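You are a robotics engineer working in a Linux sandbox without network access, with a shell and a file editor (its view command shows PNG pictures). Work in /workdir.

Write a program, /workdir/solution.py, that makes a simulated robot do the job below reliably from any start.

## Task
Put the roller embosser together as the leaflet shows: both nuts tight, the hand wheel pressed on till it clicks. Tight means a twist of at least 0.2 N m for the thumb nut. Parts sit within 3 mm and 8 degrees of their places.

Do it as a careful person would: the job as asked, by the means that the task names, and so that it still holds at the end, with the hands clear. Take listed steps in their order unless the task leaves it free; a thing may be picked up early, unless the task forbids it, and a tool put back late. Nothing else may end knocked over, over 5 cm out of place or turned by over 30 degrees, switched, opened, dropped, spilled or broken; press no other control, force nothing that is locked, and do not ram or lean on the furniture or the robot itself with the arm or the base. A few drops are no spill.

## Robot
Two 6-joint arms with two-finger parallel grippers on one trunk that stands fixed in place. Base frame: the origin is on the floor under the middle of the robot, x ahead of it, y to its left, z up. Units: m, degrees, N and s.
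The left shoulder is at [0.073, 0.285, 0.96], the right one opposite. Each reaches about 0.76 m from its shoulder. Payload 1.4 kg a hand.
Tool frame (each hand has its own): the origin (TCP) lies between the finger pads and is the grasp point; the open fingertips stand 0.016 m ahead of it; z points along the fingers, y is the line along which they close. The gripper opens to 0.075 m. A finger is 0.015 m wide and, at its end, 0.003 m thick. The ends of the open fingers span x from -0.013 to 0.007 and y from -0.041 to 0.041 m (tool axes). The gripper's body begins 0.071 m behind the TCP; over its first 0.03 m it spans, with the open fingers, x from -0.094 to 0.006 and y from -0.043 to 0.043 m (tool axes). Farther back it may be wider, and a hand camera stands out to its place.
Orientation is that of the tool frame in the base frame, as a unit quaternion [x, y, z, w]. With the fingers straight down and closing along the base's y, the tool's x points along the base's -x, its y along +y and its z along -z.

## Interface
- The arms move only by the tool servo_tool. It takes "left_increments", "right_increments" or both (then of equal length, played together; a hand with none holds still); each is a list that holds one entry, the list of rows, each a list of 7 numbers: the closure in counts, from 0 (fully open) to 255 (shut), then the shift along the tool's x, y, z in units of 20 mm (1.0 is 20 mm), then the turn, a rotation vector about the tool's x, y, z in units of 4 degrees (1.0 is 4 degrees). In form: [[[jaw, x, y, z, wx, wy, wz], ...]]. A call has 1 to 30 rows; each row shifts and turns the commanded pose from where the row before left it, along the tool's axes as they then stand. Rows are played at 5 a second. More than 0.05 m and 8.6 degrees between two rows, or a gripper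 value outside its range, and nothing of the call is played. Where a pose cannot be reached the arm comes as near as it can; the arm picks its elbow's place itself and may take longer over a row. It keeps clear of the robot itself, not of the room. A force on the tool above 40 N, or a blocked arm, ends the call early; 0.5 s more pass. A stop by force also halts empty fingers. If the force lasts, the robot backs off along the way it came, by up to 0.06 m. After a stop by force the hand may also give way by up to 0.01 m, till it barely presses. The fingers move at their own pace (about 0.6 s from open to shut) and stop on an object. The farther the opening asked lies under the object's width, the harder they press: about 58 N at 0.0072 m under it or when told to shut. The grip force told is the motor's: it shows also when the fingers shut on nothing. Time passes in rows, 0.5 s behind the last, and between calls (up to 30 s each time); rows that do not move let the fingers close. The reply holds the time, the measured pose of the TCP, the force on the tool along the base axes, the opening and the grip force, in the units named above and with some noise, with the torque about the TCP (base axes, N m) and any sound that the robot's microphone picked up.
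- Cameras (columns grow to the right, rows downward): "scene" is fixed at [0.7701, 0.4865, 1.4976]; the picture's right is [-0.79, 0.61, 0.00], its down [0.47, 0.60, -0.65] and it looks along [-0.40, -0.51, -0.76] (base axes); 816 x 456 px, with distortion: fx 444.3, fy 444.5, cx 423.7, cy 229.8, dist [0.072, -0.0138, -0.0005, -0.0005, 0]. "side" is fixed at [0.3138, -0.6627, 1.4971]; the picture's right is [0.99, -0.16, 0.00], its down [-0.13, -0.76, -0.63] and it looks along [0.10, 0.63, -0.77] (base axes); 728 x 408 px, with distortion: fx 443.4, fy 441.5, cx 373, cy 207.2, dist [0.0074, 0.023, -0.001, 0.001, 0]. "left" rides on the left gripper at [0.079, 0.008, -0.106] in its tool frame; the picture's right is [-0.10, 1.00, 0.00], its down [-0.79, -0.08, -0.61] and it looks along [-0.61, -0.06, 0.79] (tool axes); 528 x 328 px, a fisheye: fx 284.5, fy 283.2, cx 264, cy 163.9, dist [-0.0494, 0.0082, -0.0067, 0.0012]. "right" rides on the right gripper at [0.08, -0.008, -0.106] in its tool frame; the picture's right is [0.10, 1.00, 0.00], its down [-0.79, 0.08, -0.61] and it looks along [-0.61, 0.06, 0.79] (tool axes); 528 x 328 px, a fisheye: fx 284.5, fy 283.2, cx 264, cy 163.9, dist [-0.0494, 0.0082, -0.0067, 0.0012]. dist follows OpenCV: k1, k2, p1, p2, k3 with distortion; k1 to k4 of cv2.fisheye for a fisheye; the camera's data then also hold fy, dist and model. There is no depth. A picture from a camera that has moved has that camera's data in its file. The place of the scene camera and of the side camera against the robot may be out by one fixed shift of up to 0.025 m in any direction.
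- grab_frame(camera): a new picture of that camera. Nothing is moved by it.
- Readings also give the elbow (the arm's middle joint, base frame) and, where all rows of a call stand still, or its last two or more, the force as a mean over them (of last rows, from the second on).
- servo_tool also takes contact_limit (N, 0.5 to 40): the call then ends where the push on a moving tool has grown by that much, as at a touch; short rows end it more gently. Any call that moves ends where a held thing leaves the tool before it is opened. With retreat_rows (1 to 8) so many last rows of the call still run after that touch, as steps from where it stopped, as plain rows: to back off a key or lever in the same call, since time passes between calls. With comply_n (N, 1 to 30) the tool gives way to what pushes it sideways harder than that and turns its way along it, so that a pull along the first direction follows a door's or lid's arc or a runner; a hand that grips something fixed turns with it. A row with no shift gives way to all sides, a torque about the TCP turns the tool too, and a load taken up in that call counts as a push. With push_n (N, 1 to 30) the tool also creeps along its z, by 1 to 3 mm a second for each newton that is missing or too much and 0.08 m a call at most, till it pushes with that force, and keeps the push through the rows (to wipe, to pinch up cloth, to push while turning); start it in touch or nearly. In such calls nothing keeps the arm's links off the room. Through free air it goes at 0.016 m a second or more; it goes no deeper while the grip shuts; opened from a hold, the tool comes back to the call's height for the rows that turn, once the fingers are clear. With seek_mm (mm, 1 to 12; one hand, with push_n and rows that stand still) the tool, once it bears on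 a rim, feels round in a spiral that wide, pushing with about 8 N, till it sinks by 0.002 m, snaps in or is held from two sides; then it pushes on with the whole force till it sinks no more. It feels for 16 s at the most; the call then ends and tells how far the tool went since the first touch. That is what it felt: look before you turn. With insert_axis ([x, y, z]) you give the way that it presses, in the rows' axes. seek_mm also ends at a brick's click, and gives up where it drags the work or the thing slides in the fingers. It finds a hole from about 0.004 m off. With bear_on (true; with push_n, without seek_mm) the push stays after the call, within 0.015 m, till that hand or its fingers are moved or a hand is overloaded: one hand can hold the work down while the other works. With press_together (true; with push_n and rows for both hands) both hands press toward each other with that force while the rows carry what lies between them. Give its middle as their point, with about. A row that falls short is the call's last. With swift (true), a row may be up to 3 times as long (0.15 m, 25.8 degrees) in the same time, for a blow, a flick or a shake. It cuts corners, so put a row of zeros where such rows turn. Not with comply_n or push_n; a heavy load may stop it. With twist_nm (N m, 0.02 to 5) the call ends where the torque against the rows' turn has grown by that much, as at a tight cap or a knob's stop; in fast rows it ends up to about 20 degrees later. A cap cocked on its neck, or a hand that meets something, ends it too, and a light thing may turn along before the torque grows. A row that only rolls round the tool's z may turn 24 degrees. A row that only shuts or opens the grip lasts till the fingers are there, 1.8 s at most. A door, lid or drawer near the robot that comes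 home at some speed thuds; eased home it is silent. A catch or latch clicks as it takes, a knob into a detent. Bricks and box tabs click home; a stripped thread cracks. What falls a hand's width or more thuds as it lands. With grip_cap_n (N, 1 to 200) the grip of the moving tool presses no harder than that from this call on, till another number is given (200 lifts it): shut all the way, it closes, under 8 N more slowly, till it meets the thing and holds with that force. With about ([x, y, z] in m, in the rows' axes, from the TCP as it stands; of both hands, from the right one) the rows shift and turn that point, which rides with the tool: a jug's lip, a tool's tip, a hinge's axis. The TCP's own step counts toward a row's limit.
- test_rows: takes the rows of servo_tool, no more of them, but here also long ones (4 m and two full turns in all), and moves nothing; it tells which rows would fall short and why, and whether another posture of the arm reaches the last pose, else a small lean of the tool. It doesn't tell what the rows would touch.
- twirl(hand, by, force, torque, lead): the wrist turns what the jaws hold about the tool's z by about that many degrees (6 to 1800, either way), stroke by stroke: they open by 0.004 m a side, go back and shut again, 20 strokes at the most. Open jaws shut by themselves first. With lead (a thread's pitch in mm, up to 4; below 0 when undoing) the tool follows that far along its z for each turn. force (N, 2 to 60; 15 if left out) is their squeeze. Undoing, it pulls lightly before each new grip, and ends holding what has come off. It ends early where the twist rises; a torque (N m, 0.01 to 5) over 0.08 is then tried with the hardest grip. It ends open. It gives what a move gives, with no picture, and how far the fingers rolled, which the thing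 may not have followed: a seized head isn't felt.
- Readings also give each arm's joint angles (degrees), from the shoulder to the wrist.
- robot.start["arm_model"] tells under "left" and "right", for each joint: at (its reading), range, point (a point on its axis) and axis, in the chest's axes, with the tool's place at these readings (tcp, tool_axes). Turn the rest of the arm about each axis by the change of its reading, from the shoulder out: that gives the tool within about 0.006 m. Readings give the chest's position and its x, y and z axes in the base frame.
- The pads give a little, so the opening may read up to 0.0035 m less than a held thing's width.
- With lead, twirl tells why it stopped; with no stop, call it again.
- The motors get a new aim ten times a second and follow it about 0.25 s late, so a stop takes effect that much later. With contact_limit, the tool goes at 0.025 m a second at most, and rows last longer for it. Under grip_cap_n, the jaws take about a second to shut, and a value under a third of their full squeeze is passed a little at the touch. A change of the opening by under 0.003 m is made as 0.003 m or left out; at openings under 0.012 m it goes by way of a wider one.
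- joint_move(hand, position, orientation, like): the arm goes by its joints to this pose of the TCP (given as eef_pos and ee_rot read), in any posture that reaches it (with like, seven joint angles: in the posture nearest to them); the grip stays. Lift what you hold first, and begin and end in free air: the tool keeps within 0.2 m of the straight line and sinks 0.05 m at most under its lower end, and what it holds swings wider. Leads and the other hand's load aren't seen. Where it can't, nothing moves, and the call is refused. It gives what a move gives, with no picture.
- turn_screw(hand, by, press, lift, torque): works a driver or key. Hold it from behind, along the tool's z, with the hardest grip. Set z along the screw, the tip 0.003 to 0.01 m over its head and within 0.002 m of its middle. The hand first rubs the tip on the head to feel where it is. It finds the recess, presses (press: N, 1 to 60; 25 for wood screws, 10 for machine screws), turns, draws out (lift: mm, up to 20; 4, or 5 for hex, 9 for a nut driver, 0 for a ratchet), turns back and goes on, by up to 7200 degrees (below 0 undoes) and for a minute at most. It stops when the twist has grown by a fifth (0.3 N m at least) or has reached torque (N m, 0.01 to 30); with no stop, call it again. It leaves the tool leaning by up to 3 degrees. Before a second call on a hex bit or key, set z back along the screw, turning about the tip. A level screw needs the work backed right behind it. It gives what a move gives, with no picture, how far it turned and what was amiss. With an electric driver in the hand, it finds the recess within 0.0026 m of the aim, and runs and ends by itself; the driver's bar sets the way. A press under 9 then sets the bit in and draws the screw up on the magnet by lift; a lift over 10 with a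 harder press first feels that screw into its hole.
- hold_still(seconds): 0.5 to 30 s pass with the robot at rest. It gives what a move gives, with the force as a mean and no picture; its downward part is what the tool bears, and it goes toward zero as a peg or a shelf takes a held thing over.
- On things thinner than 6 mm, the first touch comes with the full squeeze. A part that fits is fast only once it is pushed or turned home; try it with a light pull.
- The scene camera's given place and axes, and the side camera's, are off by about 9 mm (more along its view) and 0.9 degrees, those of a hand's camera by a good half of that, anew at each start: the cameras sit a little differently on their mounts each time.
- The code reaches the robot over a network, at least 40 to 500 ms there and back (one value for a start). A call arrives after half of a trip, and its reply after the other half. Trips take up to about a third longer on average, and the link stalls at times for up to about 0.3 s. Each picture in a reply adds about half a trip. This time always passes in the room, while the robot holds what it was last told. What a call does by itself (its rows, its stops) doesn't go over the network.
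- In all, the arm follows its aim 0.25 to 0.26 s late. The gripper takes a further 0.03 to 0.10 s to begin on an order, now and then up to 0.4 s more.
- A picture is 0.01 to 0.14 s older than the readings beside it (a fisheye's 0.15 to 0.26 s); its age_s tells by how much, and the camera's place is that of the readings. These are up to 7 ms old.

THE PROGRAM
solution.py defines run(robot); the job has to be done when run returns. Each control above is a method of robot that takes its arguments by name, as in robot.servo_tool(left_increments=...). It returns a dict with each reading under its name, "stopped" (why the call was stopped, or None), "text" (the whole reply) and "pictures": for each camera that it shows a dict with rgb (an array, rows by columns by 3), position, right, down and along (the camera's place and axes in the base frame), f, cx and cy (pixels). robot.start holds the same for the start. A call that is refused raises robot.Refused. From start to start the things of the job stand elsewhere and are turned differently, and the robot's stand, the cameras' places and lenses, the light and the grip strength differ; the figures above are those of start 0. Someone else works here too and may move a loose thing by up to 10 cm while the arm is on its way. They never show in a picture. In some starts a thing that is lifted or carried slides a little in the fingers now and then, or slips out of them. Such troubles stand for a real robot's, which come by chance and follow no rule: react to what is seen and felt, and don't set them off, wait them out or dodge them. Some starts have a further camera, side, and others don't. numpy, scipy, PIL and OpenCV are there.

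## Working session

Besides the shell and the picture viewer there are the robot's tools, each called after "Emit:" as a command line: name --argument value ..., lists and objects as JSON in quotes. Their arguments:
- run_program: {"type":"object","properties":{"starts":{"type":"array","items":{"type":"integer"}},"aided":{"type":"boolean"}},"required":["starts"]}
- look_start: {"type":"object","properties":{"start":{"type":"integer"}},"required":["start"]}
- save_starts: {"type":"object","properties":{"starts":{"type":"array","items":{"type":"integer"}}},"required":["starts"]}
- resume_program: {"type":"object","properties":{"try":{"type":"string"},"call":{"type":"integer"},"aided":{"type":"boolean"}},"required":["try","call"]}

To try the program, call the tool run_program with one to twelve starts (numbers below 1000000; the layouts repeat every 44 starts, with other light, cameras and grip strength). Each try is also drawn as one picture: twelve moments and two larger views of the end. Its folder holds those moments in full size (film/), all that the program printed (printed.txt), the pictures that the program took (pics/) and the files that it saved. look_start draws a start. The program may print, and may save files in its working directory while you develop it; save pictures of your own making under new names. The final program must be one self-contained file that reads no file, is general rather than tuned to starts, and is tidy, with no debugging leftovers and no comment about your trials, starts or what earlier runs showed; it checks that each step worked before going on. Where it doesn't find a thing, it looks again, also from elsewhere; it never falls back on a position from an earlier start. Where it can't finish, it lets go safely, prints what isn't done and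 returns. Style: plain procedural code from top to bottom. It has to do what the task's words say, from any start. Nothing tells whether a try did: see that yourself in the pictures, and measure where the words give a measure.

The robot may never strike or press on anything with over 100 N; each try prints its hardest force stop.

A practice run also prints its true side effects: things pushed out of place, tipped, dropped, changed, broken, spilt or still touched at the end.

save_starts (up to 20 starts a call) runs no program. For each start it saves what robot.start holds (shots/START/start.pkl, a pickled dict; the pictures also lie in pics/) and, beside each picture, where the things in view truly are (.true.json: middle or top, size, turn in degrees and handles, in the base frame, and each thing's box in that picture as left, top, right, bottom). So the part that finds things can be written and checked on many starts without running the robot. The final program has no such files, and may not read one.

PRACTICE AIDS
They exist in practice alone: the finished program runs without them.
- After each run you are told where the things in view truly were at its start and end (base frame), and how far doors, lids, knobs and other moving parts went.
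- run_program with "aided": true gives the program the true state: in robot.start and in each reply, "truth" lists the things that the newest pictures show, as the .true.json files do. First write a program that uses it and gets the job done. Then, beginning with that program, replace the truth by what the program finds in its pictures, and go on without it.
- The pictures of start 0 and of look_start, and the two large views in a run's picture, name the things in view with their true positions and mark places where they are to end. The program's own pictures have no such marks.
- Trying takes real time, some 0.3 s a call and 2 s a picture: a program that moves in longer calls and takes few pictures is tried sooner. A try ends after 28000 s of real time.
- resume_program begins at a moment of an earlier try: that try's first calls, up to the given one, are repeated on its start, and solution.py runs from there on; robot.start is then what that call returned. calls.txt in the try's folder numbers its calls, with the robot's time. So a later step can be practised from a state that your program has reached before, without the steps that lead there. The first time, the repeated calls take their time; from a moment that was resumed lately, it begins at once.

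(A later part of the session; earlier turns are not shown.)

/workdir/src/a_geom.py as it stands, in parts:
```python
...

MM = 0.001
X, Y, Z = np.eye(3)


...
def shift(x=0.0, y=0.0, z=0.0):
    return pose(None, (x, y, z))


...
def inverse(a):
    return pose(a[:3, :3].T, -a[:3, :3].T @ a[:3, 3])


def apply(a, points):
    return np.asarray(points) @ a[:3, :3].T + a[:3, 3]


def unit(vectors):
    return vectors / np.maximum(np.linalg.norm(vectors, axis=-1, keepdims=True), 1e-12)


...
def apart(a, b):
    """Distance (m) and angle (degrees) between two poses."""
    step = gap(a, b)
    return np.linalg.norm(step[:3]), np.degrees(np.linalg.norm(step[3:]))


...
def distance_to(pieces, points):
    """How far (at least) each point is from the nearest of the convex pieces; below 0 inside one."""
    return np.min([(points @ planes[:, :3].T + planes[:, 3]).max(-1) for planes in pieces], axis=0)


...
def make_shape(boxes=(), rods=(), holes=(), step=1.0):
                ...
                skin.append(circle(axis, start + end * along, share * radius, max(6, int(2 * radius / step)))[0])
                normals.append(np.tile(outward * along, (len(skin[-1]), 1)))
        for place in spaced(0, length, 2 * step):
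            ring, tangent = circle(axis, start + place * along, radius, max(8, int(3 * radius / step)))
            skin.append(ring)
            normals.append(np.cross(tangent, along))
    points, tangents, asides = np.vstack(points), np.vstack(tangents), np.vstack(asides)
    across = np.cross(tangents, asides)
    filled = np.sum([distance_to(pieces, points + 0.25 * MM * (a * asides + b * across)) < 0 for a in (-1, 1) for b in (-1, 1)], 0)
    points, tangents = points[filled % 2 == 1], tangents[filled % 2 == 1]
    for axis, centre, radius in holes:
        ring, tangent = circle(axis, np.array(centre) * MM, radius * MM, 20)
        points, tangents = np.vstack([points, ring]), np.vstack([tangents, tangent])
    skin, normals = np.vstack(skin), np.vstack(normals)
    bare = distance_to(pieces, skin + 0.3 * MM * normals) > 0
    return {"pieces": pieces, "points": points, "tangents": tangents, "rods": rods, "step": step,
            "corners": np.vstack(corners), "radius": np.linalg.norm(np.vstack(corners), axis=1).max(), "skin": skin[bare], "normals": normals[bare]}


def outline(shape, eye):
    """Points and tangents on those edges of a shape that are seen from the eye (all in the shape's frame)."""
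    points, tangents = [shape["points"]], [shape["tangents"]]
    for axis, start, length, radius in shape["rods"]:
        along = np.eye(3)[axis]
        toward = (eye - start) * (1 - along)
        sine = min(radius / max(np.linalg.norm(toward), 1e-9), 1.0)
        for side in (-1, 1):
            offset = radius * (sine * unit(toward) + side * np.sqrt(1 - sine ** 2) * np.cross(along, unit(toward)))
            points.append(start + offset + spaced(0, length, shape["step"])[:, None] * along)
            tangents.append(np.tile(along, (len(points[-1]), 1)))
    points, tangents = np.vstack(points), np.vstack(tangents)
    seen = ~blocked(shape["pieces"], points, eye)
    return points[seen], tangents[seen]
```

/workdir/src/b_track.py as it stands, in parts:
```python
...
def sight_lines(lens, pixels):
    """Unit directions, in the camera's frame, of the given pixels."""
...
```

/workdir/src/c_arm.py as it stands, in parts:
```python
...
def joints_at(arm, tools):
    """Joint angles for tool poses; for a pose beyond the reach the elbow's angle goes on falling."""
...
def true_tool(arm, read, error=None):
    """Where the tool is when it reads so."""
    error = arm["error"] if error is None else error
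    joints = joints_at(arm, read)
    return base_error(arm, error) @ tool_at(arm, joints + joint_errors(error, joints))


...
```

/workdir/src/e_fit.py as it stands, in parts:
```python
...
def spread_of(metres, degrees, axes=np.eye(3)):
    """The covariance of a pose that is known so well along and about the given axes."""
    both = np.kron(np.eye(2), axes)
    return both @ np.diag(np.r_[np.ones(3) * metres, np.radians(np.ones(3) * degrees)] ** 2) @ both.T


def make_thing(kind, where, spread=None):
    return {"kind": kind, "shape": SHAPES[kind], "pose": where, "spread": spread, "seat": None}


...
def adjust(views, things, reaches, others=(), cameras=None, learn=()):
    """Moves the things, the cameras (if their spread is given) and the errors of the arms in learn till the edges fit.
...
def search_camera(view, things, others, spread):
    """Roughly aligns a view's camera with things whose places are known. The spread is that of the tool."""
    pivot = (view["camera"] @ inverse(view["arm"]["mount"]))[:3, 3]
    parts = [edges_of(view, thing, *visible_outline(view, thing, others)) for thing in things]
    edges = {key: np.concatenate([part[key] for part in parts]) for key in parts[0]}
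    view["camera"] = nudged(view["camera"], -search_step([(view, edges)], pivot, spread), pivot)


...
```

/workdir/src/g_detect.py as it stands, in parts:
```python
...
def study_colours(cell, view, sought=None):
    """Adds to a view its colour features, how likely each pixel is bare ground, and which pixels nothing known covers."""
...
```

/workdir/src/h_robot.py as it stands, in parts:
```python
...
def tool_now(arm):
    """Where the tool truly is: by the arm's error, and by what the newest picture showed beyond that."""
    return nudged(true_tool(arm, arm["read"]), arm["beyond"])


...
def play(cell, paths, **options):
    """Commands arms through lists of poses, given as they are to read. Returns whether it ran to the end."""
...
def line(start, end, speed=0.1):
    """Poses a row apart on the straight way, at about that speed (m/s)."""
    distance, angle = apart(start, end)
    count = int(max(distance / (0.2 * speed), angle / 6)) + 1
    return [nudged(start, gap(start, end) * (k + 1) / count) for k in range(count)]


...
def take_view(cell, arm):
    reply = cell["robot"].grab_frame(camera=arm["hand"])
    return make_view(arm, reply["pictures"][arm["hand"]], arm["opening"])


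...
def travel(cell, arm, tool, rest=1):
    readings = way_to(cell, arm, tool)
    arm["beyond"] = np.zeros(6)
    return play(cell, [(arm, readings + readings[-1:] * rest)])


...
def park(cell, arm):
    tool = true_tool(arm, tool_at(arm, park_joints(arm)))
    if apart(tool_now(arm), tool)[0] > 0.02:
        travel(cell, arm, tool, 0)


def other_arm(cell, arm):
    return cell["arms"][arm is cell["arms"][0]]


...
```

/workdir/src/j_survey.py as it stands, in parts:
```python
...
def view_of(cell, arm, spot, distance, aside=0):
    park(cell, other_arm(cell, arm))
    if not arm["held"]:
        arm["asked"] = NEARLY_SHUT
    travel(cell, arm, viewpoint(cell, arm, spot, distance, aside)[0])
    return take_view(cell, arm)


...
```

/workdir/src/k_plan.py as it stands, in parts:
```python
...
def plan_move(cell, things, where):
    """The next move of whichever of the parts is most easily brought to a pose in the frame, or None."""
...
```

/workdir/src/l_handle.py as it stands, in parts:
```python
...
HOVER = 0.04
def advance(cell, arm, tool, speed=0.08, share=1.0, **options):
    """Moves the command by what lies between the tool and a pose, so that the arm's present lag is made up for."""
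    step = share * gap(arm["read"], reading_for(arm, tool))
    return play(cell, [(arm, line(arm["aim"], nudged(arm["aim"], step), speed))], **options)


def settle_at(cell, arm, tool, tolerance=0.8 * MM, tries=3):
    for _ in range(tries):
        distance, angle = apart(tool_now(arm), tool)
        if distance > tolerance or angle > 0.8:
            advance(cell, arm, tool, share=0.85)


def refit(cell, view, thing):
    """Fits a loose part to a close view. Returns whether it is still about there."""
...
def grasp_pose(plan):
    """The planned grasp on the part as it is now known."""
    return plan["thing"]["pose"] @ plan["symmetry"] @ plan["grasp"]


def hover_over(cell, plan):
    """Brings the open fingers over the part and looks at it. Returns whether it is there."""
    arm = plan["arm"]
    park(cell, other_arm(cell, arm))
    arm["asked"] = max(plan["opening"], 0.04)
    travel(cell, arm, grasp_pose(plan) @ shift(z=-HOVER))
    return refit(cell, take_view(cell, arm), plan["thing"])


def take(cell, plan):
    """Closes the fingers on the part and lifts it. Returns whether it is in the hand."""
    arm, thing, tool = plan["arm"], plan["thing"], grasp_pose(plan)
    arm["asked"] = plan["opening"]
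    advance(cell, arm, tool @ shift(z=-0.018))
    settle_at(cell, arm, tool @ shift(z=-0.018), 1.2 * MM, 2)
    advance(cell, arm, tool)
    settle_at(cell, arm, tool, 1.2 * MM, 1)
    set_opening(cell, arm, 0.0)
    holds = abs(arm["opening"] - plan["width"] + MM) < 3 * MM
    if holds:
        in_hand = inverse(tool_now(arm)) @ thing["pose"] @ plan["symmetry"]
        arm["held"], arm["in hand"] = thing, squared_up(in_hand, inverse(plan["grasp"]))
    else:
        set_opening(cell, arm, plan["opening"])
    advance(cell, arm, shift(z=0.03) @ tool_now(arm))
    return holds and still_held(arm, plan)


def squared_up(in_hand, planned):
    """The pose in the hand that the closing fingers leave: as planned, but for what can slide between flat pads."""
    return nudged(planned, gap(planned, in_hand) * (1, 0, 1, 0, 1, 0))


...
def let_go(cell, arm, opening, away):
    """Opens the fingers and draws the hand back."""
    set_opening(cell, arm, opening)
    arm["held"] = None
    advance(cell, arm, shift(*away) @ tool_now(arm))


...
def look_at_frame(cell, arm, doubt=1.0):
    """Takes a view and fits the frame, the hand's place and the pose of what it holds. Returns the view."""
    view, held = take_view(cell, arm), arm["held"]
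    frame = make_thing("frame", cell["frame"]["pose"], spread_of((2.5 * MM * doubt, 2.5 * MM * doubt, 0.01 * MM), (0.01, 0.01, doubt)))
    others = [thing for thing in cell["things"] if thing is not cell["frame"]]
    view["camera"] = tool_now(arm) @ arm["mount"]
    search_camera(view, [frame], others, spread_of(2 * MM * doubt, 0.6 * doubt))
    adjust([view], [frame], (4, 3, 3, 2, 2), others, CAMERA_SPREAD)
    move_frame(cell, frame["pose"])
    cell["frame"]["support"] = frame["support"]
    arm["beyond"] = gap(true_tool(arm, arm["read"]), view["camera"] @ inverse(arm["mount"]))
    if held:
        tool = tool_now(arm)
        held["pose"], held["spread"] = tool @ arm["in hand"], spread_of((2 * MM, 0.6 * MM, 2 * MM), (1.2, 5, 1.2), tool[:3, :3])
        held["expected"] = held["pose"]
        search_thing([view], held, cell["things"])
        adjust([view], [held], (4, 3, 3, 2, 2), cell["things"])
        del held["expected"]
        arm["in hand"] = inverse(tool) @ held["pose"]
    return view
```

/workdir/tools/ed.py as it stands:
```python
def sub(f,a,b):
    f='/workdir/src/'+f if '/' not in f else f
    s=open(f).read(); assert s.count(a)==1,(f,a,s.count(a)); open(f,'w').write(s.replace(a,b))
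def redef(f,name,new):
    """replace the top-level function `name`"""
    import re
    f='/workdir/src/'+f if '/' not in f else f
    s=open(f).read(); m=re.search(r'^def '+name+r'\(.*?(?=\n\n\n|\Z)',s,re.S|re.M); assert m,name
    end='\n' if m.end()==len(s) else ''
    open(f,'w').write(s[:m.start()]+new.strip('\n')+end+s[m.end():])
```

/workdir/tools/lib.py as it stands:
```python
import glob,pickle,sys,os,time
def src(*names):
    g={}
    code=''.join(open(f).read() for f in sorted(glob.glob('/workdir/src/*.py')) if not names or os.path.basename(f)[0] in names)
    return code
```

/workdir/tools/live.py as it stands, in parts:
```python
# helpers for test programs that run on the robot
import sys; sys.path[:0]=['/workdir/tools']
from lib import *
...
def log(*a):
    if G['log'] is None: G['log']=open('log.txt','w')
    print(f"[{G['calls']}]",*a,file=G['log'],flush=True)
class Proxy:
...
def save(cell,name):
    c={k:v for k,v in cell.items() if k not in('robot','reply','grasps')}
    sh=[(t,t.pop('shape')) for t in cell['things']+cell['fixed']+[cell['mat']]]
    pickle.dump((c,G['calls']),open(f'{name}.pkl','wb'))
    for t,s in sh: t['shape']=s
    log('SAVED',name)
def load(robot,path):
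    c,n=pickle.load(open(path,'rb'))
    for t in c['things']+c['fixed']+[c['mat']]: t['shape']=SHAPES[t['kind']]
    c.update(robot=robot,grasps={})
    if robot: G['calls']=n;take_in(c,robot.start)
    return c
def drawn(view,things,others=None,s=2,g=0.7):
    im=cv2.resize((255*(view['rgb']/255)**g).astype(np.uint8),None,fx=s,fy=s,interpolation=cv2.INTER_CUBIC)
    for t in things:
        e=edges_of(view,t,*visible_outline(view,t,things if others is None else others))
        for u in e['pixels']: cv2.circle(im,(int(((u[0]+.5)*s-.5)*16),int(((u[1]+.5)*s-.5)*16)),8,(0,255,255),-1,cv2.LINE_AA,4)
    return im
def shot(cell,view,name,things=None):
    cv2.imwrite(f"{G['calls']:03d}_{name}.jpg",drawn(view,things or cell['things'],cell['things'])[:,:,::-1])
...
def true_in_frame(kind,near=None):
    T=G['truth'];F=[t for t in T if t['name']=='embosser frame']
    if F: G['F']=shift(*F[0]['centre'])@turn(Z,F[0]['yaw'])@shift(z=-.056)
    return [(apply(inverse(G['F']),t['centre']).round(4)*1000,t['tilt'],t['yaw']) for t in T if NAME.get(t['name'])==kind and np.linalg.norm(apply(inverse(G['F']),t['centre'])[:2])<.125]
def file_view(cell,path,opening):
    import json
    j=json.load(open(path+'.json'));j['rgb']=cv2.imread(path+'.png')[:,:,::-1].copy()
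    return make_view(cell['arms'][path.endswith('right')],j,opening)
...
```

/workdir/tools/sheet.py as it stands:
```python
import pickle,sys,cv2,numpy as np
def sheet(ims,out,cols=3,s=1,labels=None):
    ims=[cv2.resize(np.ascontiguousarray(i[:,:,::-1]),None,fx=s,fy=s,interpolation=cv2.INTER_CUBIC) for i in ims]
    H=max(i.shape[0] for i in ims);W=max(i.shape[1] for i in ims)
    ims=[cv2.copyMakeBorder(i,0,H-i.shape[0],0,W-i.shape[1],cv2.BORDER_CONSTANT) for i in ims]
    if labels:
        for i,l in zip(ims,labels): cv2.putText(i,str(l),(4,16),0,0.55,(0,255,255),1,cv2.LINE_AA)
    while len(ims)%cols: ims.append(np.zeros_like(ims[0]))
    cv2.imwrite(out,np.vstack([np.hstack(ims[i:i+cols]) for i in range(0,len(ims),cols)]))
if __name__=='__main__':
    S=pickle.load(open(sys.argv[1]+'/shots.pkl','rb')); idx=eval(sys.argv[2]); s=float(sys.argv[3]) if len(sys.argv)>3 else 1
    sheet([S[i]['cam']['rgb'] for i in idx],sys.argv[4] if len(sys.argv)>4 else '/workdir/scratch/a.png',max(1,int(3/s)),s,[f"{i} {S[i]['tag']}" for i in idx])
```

```bash
cd /workdir && export OMP_NUM_THREADS=1 OPENBLAS_NUM_THREADS=1 && python3 - <<'E'
import sys; sys.path.insert(0,'/workdir/tools')
from ed import *
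sub('a_geom.py','''    filled = np.sum([distance_to(pieces, points + 0.25 * MM * (a * asides + b * across)) < 0 for a in (-1, 1) for b in (-1, 1)], 0)
    points, tangents = points[filled % 2 == 1], tangents[filled % 2 == 1]
''','''    quarters = np.array([a * asides + b * across for a in (-1, 1) for b in (-1, 1)])
    filled = np.array([distance_to(pieces, points + 0.25 * MM * quarter) < 0 for quarter in quarters])
    outward = -(quarters * filled[:, :, None]).sum(0) * (filled.sum(0) == 1)[:, None]
    points, tangents, outward = [values[filled.sum(0) % 2 == 1] for values in (points, tangents, outward)]
''')
sub('a_geom.py','''        points, tangents = np.vstack([points, ring]), np.vstack([tangents, tangent])
''','''        points, tangents, outward = np.vstack([points, ring]), np.vstack([tangents, tangent]), np.vstack([outward, 0 * ring])
''')
sub('a_geom.py','''"tangents": tangents, "rods": rods''','''"tangents": tangents, "outward": outward, "rods": rods''')
sub('a_geom.py','''    return points[seen], tangents[seen]
''','''    sideways = unit(np.cross(shape["tangents"], eye - shape["points"]))
    reach = (sideways * shape["outward"]).sum(1, keepdims=True)
    points[:len(reach)] -= BEVEL * sideways * np.sign(reach) * np.maximum(np.abs(reach) - 1, 0.29 * np.abs(reach))
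    return points[seen], tangents[seen]
''')
sub('a_geom.py','MM = 0.001\n','MM = 0.001\nBEVEL = 0.8 * MM\n')
E
cat > scratch/r1.py <<'E'
import sys; sys.path[:0]=['/workdir/tools']
import live
from live import *
P=sorted(glob.glob('/workdir/runs/014_start32/pics/*left.png'))
for r in (0,.5,1,1.5):
    live.BEVEL=r*MM;o=[]
    for p in P[-3:]:
        cell=load(None,'/workdir/runs/014_start32/above.pkl');arm=cell['arms'][0];t=arm['held']
        v=file_view(cell,p[:-4],.0185);F=make_thing('frame',cell['frame']['pose'],spread_of(1e-5,.01))
        tool=v['camera']@inverse(arm['mount']);t['pose']=tool@shift(2*MM,0,-3*MM)@arm['in hand']
        adjust([v],[F],(4,3,3,2,2),[t],spread_of(3*MM,1));tool=v['camera']@inverse(arm['mount']);t['pose']=tool@shift(2*MM,0,-3*MM)@arm['in hand']
        t['spread']=spread_of((5*MM,.6*MM,5*MM),(1,2,1),tool[:3,:3]);adjust([v],[t],(4,3,3,2,2,2,2),[F])
        o.append(f"{apply(inverse(F['pose']),t['pose'][:3,3])*1000} {t['support']:.2f} {F['support']:.3f}")
    print(r,*o)
E
python3 scratch/r1.py
```

```text
0 [-79.92  18.69 110.46] 0.56 0.592 [-78.45  18.75 103.44] 0.51 0.604 [-79.5   17.04 103.28] 0.50 0.605
0.5 [-79.73  18.08 111.33] 0.53 0.599 [-78.47  17.91 104.78] 0.51 0.608 [-79.37  16.72 103.85] 0.51 0.613
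1 [-79.59  17.4  112.08] 0.50 0.591 [-78.39  17.11 105.77] 0.49 0.593 [-79.4   15.73 105.6 ] 0.50 0.601
1.5 [-79.41  16.63 112.94] 0.42 0.573 [-78.36  16.26 106.68] 0.43 0.567 [-79.26  15.43 105.38] 0.44 0.586
```

```bash
cd /workdir && export OMP_NUM_THREADS=1 OPENBLAS_NUM_THREADS=1 && python3 - <<'E'
import sys; sys.path.insert(0,'/workdir/tools')
from ed import *
redef('j_survey.py','prepare','''
def align(cell, view, doubted=None):
    """Fits a view's camera to the mat and to the parts that lie where they are known to."""
    known = [dict(thing, spread=spread_of(0.7 * MM, 0.5)) for thing in [cell["mat"]] + cell["things"] if thing is not doubted]
    known = [thing for thing in known if np.linalg.norm(thing["pose"][:3, 3] - view["camera"][:3, 3]) < 0.25 + thing["shape"]["radius"]]
    search_camera(view, known, known, spread_of(2 * MM, 0.5))
    adjust([view], known, (3, 3, 2), known, CAMERA_SPREAD)
    view["arm"]["beyond"] = gap(true_tool(view["arm"], view["read"]), view["camera"] @ inverse(view["arm"]["mount"]))


def prepare(cell, view):
    align(cell, view)
    study_colours(cell, view)
    return view
''')
redef('l_handle.py','hover_over','''
def hover_over(cell, plan):
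    """Brings the open fingers over the part and looks at it. Returns whether it is there."""
    arm = plan["arm"]
    park(cell, other_arm(cell, arm))
    arm["asked"] = max(plan["opening"], 0.04)
    travel(cell, arm, grasp_pose(plan) @ shift(z=-HOVER))
    view = take_view(cell, arm)
    align(cell, view, plan["thing"])
    return refit(cell, view, plan["thing"])
''')
sub('l_handle.py','''        arm["held"], arm["in hand"] = thing, squared_up(in_hand, inverse(plan["grasp"]))
''','''        arm["held"], arm["in hand"] = thing, squared_up(in_hand, inverse(plan["grasp"]))
        arm["as taken"] = arm["in hand"]
''')
sub('l_handle.py','''spread_of((2 * MM, 0.6 * MM, 2 * MM), (1.2, 5, 1.2), tool[:3, :3])
        held["expected"] = held["pose"]''','''spread_of((1.5 * MM, 0.6 * MM, 1.2 * MM), (1.2, 4, 1.2), tool[:3, :3])
        held["expected"] = tool @ arm["as taken"]''')
E
cat > src/m_seat.py <<'E'


# ---------------------------------------------------------------- putting parts into the frame

def tool_for(cell, arm, place, rise=0.0):
    """The tool pose that has the held part so far over a place given in the frame's own axes."""
    return cell["frame"]["pose"] @ shift(z=rise) @ place @ inverse(arm["in hand"])


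def rise_now(cell, arm, place):
    return apply(inverse(cell["frame"]["pose"]), arm["held"]["pose"][:3, 3])[2] - place[2, 3]


def ring(radius, axes):
    """Shifts that go once round, ending a millimetre farther out than they begin."""
    angles = np.arange(8) * np.pi / 4
    return (radius + np.arange(8) * MM / 8)[:, None] * np.c_[np.cos(angles), np.sin(angles)] @ axes[:3, :2].T


def lower(cell, arm, place, goal, slack):
    """Lowers the held part to a rise over its place, feeling round in growing rings wherever it rests on something."""
    middle, start, radius = arm["aim"], rise_now(cell, arm, place), 0.0
    lag = (arm["aim"] - arm["read"])[:3, 3]
    while radius < 7 * MM:
        before = rise_now(cell, arm, place)
        if before < goal + slack:
            return True
        pressed = shift(z=max(before - 8 * MM, goal - (3 * MM if goal else 6 * MM) * (radius > 0 or not goal)) - start) @ middle
        way = [shift(*step) @ pressed for step in ring(radius, cell["frame"]["pose"])] if radius else line(arm["aim"], pressed, 0.03)
        if not play(cell, [(arm, way)]):
            return False
        trace(cell, arm, place, radius)
        if rise_now(cell, arm, place) > before - 3 * MM:
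            radius = radius + MM if radius else 1.5 * MM
        elif radius:
            middle, radius = shift(*(arm["read"][:3, 3] + lag - middle[:3, 3])[:2]) @ middle, 0.0
    return False


def entry_rise(kind, place):
    """The rise over its place at which a part meets what guides it."""
    top = {"bridge": STUD_TOP, "nut": STUD_TOP, "feed": FEED_PIN_TOP}.get(kind, POST_TOP) * MM
    return top - (apply(place, SHAPES[kind]["corners"])[:, 2].min() if kind not in ("rubber", "flower") else place[2, 3] - 7 * MM)


def line_up(cell, arm, place, rise):
    """Brings the held part to rest over its place, looking again after each long correction."""
    for _ in range(3):
        view = look_at_frame(cell, arm)
        distance, angle = apart(tool_now(arm), tool_for(cell, arm, place, rise))
        note_look(cell, arm, view, place)
        settle_at(cell, arm, tool_for(cell, arm, place, rise), 0.6 * MM)
        if distance < 0.012 and angle < 3:
            break


def put_in(cell, plan):
    arm, kind = plan["arm"], plan["thing"]["kind"]
    place, goal = inverse(cell["frame"]["pose"]) @ plan["end"], plan["release"]["rise"]
    entry = entry_rise(kind, place)
    travel(cell, arm, tool_for(cell, arm, place, entry + 10 * MM))
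    line_up(cell, arm, place, entry + 5 * MM)
    if kind in ("rubber", "flower"):
        advance(cell, arm, tool_for(cell, arm, place, 16 * MM), 0.05)
        line_up(cell, arm, place, 12 * MM)
    done = lower(cell, arm, place, goal, 2.5 * MM)
    let_go(cell, arm, plan["release"]["opening"], 0.02 * Z)
    return done
E
cat >> tools/live.py <<'E'
def trace(cell,arm,place,radius): log('   r%.1f'%(radius*1000),gap(place,inverse(cell['frame']['pose'])@arm['held']['pose'])*U,cell['reply'][arm['hand']+'_wrist_force'])
def note_look(cell,arm,view,place):
    t=arm['held'];shot(cell,view,t['kind'])
    log('look F%.2f P%.2f/%.0f'%(cell['frame']['support'],t['support'],t['seen']),'slip',gap(arm['as taken'],arm['in hand'])*U,'at',gap(place,inverse(cell['frame']['pose'])@t['pose'])*U,'true',[(p-place[:3,3]*1000,a) for p,a,b in true_in_frame(t['kind']) if np.linalg.norm(p[:2]-place[:2,3]*1000)<20][-1:])
def fetch(cell,S):
    for _ in range(4):
        t0=time.time();plan=plan_move(cell,[t for t in cell['things'] if t['kind']==S['kind'] and not t['seat']],cell['frame']['pose']@S['pose']);t=plan['thing'];p0=t['pose']
        log('PLAN',S['name'],plan['arm']['hand'],'cost %.0f moves %d rise %.1f %.1fs'%(plan['cost'],plan['moves'],plan['release']['rise']*1000,time.time()-t0))
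        ok=hover_over(cell,plan);log('hover',ok,'%.2f'%t['support'],gap(p0,t['pose'])*U,'beyond',plan['arm']['beyond']*U)
        d,a=apart(p0,t['pose'])
        if ok and d<.008 and a<10 and take(cell,plan): log('took',plan['arm']['opening']);return plan
E
cat > solution.py <<'E'
import sys; sys.path.insert(0,'/workdir/tools')
from live import *
def run(robot):
    cell=load(Proxy(robot),'/workdir/runs/013_start32/surveyed.pkl')
    for i,S in enumerate(SEATS[:11]):
        plan=fetch(cell,S);t=plan['thing']
        ok=put_in(cell,plan);t['seat']=S;t['pose']=cell['frame']['pose']@S['pose']
        v=view_of(cell,plan['arm'],apply(cell['frame']['pose'],(0,.0175,.05)),.2);look_at_frame(cell,plan['arm']);shot(cell,v,'check')
        print(S['name'],ok,true_in_frame(S['kind']));save(cell,f's{i}')
E
```

```text
(no output)
```

Emit:
resume_program --try "013_start32" --call 26 --aided true

```text
start 32: the program crashed; ended at 162 s after 84 calls; force stops 0; side effects: none; picture: runs/017_start32/film.png
truly, at the start (base frame, m): embosser frame middle [0.353, 0.16, 0.805], turned -90.0 degrees; half bearing middle [0.219, -0.142, 0.756], turned -126.0 degrees; double bearing middle [0.314, 0.01, 0.764], turned -115.0 degrees; half bearing middle [0.24, -0.192, 0.756], turned -90.0 degrees; spring pad middle [0.354, -0.165, 0.755], turned -3.0 degrees; half bearing middle [0.239, -0.226, 0.756], turned 92.0 degrees; double bearing middle [0.369, -0.257, 0.755], turned -115.0 degrees; half bearing middle [0.306, -0.03, 0.756], turned -90.0 degrees; spring pad middle [0.43, -0.217, 0.755], turned 112.0 degrees; rubber roller middle [0.254, 0.39, 0.764], turned 0.0 degrees; flower roller middle [0.331, 0.4, 0.764], turned -180.0 degrees; top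 bridge middle [0.451, 0.424, 0.752], turned 49.0 degrees; feed plate middle [0.45, -0.12, 0.762], turned -90.0 degrees; thumb nut middle [0.287, -0.082, 0.754], turned -113.0 degrees; thumb nut middle [0.3, -0.26, 0.745], turned -12.0 degrees; hand wheel middle [0.376, -0.04, 0.773], turned -180.0 degrees
truly, at the end (base frame, m): embosser frame middle [0.353, 0.16, 0.805], turned -90.0 degrees; half bearing middle [0.37, 0.24, 0.78], turned -90.0 degrees; double bearing middle [0.314, 0.01, 0.764], turned -115.0 degrees; half bearing middle [0.24, -0.192, 0.756], turned -90.0 degrees; spring pad middle [0.354, -0.165, 0.755], turned -3.0 degrees; half bearing middle [0.37, 0.079, 0.78], turned 90.0 degrees; double bearing middle [0.369, -0.257, 0.755], turned -115.0 degrees; half bearing middle [0.306, -0.03, 0.756], turned -90.0 degrees; spring pad middle [0.43, -0.217, 0.755], turned 112.0 degrees; rubber roller middle [0.254, 0.391, 0.764], turned 0.0 degrees; flower roller middle [0.331, 0.4, 0.764], turned -180.0 degrees; top bridge middle [0.451, 0.424, 0.752], turned 49.0 degrees; feed plate middle [0.45, -0.12, 0.762], turned -90.0 degrees; thumb nut middle [0.287, -0.082, 0.754], turned -113.0 degrees; thumb nut middle [0.3, -0.26, 0.745], turned -12.0 degrees; hand wheel middle [0.376, -0.04, 0.773], turned -180.0 degrees
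lower half bearing True [(array([-80.,  17.,  31.]), 0, -90.0)]
lower half bearing True [(array([-80.,  17.,  31.]), 0, -90.0), (array([81., 17., 31.]), 0, 90.0)]
Traceback (most recent call last):
  File "solution.py", line 6, in run
    plan=fetch(cell,S);t=plan['thing']
                         ~~~~^^^^^^^^^
TypeError: 'NoneType' object is not subscriptable
```

```bash
cd /workdir/runs/017_start32 && cat log.txt; ls *.jpg | tr '\n' ' '
```

```text
[26] PLAN lower half bearing left cost 13 moves 1 rise 6.0 0.3s
[29] hover True 0.52 [ 1.37 -0.87  0.12 -0.    0.   -0.34] beyond [-1.    0.44 -0.76  0.13  0.12 -0.  ]
[36] took 0.0185
[38] look F0.62 P0.51/414 slip [-0.53 -0.26 -0.16 -0.33 -0.69  0.66] at [ 0.99  0.8  82.04  1.08  0.4  -0.72] true [(array([ 1. ,  0.5, 84. ]), 0)]
[42]    r0.0 [-0.07  1.44 68.97  0.06 -0.15 -0.07] [-0.2, -1.0, 0.1]
[43]    r0.0 [-0.39  1.31 62.28 -0.17 -0.15  0.04] [-1.6, 0.6, -0.8]
[44]    r0.0 [-1.33  1.13 56.4  -0.06 -0.14  0.05] [0.0, -1.0, 0.1]
[45]    r0.0 [-0.91  1.2  50.35 -0.17 -0.15  0.04] [0.0, -1.1, 0.4]
[46]    r0.0 [-0.8   1.49 44.84 -0.18 -0.15  0.04] [0.1, -1.1, -0.3]
[47]    r0.0 [-1.12  1.39 38.22 -0.18 -0.14  0.04] [2.7, -0.4, -0.3]
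[48]    r0.0 [ 0.47  1.4  31.65 -0.07 -0.27 -0.07] [-0.4, 0.5, 2.2]
[49]    r0.0 [-0.16  1.59 24.78 -0.19 -0.15 -0.07] [0.2, -0.6, 2.4]
[50]    r0.0 [-0.79  1.69 18.67 -0.19 -0.14 -0.07] [0.7, 0.6, 1.0]
[51]    r0.0 [-0.69  1.96 12.41 -0.31 -0.14 -0.07] [1.3, -1.1, 0.3]
[52]    r0.0 [-0.36  1.84  7.64 -0.2  -0.26 -0.08] [0.0, 0.4, 0.2]
[57] SAVED s0
[57] PLAN lower half bearing right cost 21 moves 1 rise 9.2 0.2s
[60] hover True 0.53 [ -1.04  -1.68   5.18 -15.68  -5.09  -6.33] beyond [-2.09 -1.86  0.25 -0.17  0.06  0.27]
[60] PLAN lower half bearing right cost 25 moves 1 rise 9.2 0.3s
[62] hover True 0.33 [ 0.55  0.14  0.2   0.    0.   -0.59] beyond [-0.9  -0.5  -0.15 -0.04  0.12 -0.08]
[68] took 0.0181
[70] look F0.56 P0.39/421 slip [-1.28 -0.08 -0.31 -0.25  1.33 -0.18] at [-0.16 -0.14 81.   -2.1   0.07  0.25] true [(array([-0. ,  0.5, 81. ]), 1)]
[74]    r0.0 [ 0.21 -0.05 70.18  0.29 -0.   -0.09] [1.0, 2.9, 0.5]
[75]    r0.0 [-0.04  0.01 63.87  0.18  0.12 -0.08] [-0.8, -2.0, -0.6]
[76]    r0.0 [ 0.25  0.24 57.28  0.3   0.11 -0.08] [0.2, -0.1, 0.0]
[77]    r0.0 [-0.28 -0.11 52.57  0.18  0.   -0.09] [-3.2, -4.0, -0.3]
[78]    r0.0 [ 0.04 -0.05 48.68  0.18  0.1   0.04] [0.8, 0.4, 2.1]
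[79]    r0.0 [ 0.3   0.53 45.    0.3   0.11 -0.08] [-0.2, -0.9, 0.3]
[80]    r0.0 [ 0.14  0.09 41.29  0.3   0.1   0.04] [-2.7, -2.4, 0.0]
[81]    r0.0 [ 0.7   1.07 36.32  0.3   0.11 -0.08] [1.5, 2.0, -0.1]
[82]    r0.0 [ 0.44  1.04 32.12  0.3   0.11 -0.08] [0.2, 0.1, 0.1]
[83]    r0.0 [ 0.29  0.89 27.52  0.19  0.12 -0.08] [1.3, 1.1, 1.2]
[84]    r0.0 [ 0.45  0.88 22.03  0.19  0.12 -0.08] [0.0, 1.6, 1.4]
[85]    r0.0 [ 0.7   0.77 16.54  0.19  0.12 -0.08] [-2.7, -1.9, -0.6]
[86]    r0.0 [-0.57  0.16 12.13  0.3   0.22  0.05] [3.6, 5.0, -0.1]
[87]    r0.0 [ 0.36  1.07 11.95  0.3   0.12 -0.08] [-0.6, 0.0, 0.0]
[88]    r1.5 [ 1.14  0.41  3.68  0.3   0.12 -0.08] [0.6, 1.0, -0.9]
[93] SAVED s1
[93] PLAN rubber roller left cost 17 moves 1 rise 0.0 0.6s
[95] STOPPED servo_tool stopped in row 16 (left hand): the arm was blocked (arm near the robot's body); the commanded pose is now the measured one
[96] hover True 0.20 [ 0.52 -0.46 -0.61 -0.    0.   -0.23] beyond [ 0.36  1.03 -0.66  0.09 -0.03  0.27]
[104] PLAN rubber roller left cost 17 moves 1 rise 0.0 0.6s
[106] hover False 0.12 [-2.55  1.65 -0.07  0.   -0.   -2.61] beyond [ 0.06  0.01 -0.26 -0.06  0.03  0.05]
[106] PLAN rubber roller left cost 17 moves 1 rise 0.0 0.6s
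[108] hover False 0.15 [ 1.85  0.6   0.    0.   -0.   -2.39] beyond [ 0.46  0.37  0.12  0.14 -0.14 -0.02]
[108] PLAN rubber roller left cost 17 moves 1 rise 0.0 0.6s
[110] hover False 0.15 [-0.45 -0.74  0.01 -0.    0.   -0.3 ] beyond [ 0.46 -0.    0.38 -0.02 -0.13  0.  ]
038_half.jpg 057_check.jpg 070_half.jpg 093_check.jpg 
```

```bash
cd /workdir && export OMP_NUM_THREADS=1 OPENBLAS_NUM_THREADS=1 && ls runs/017_start32/pics/*.png | xargs -n1 basename | tr '\n' ' ' && cat > scratch/r1.py <<'E'
import sys; sys.path[:0]=['/workdir/tools']
from live import *
D='/workdir/runs/017_start32/'
P=[p[:-4] for p in sorted(glob.glob(D+'pics/*.png')) if 'left' in p or 'right' in p]
ims=[]
cell=load(None,D+'s0.pkl')
R=[p for p in P if p.endswith('right')]
for p in R[-5:-3]:
    v=file_view(cell,p,.04);align(cell,v);ims.append(drawn(v,cell['things'],s=1.5))
cell=load(None,D+'s1.pkl')
L=[p for p in P if p.endswith('left')]
for p in (L[-4],L[-1]):
    v=file_view(cell,p,.044);align(cell,v);ims.append(drawn(v,cell['things'],s=1.5));print(np.degrees(joints_at(v['arm'],v['read'])),v['read'][:3,3])
sheet(ims,'/workdir/scratch/a.png',2)
E
python3 scratch/r1.py
```

```text
034_right.png 038_left.png 049_left.png 070_left.png 071_left.png 075_right.png 078_right.png 087_right.png 113_right.png 114_right.png 118_left.png 130_left.png 132_left.png 134_left.png [-62.68  32.78  96.19  44.22  -3.12  14.18] [ 0.23 -0.03  0.83]
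[-18.39  -6.65  88.35  87.55  -4.56  16.61] [0.27 0.23 1.07]
```

View /workdir/scratch/a.png

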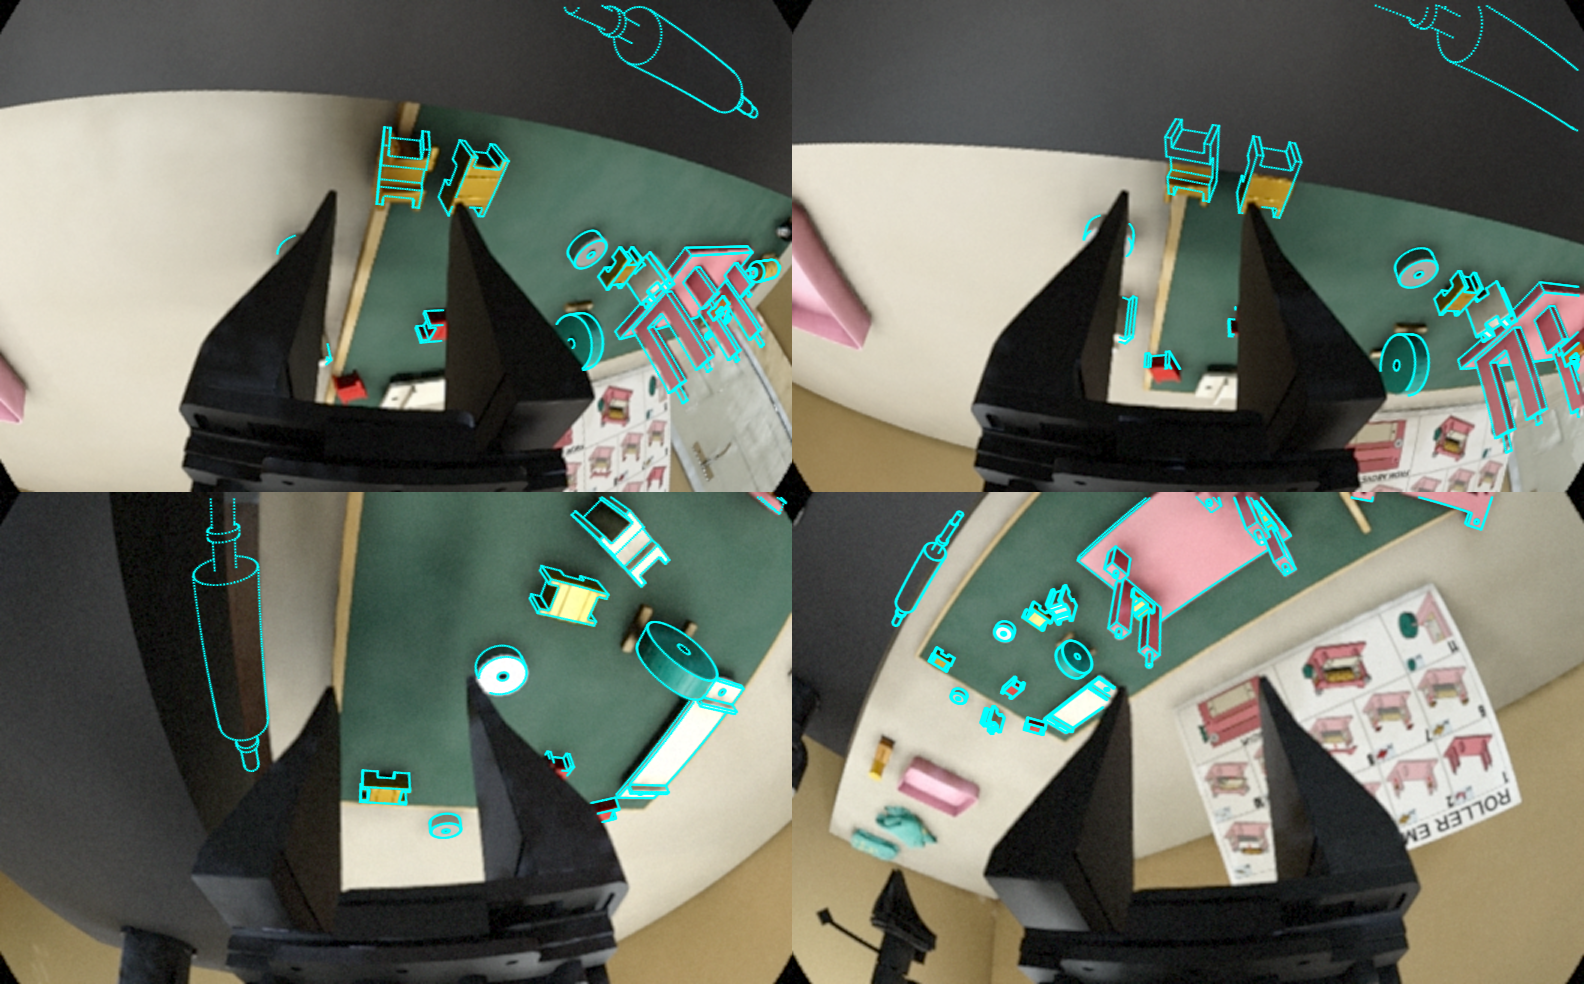

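```bash
cd /workdir && export OMP_NUM_THREADS=1 OPENBLAS_NUM_THREADS=1 && cat > scratch/r1.py <<'E'
import sys; sys.path[:0]=['/workdir/tools']
from live import *
D='/workdir/runs/017_start32/'
cell=load(None,D+'s1.pkl');A=[];b=[]
for p,us in (('075_right',[(100,95),(420,101),(700,160)]),('078_right',[(100,146),(398,160),(700,220)]),('118_left',[(115,20),(135,150),(185,290)])):
    v=file_view(cell,D+'pics/'+p,.04);align(cell,v);c=v['camera'];d=sight_lines(v['lens'],np.array(us)/1.5)@c[:3,:3].T
    print(c[:3,3],d[:,0]/d[:,2])
    for e in d: A.append([1,-e[0]/e[2]]);b.append(c[0,3]-c[2,3]*e[0]/e[2])
print(np.linalg.lstsq(np.array(A),np.array(b),rcond=None)[:2])
D='/workdir/runs/013_start32/';cell=load(None,D+'surveyed.pkl')
P=[p[:-4] for p in sorted(glob.glob(D+'pics/*.png')) if 'left' in p or 'right' in p];ims=[]
for p in P[2:-1]:
    v=file_view(cell,p,.014);ims.append(drawn(v,cell['things'],s=1)[::1,::1])
sheet(ims,'/workdir/scratch/a.png',4,.75)
E
python3 scratch/r1.py
```

```text
[ 0.15 -0.29  0.89] [-0.43 -0.42 -0.39]
[ 0.13 -0.24  0.9 ] [-0.76 -0.72 -0.74]
[0.21 0.05 0.92] [0.68 0.7  0.69]
(array([0.16, 0.86]), array([0.]))
```

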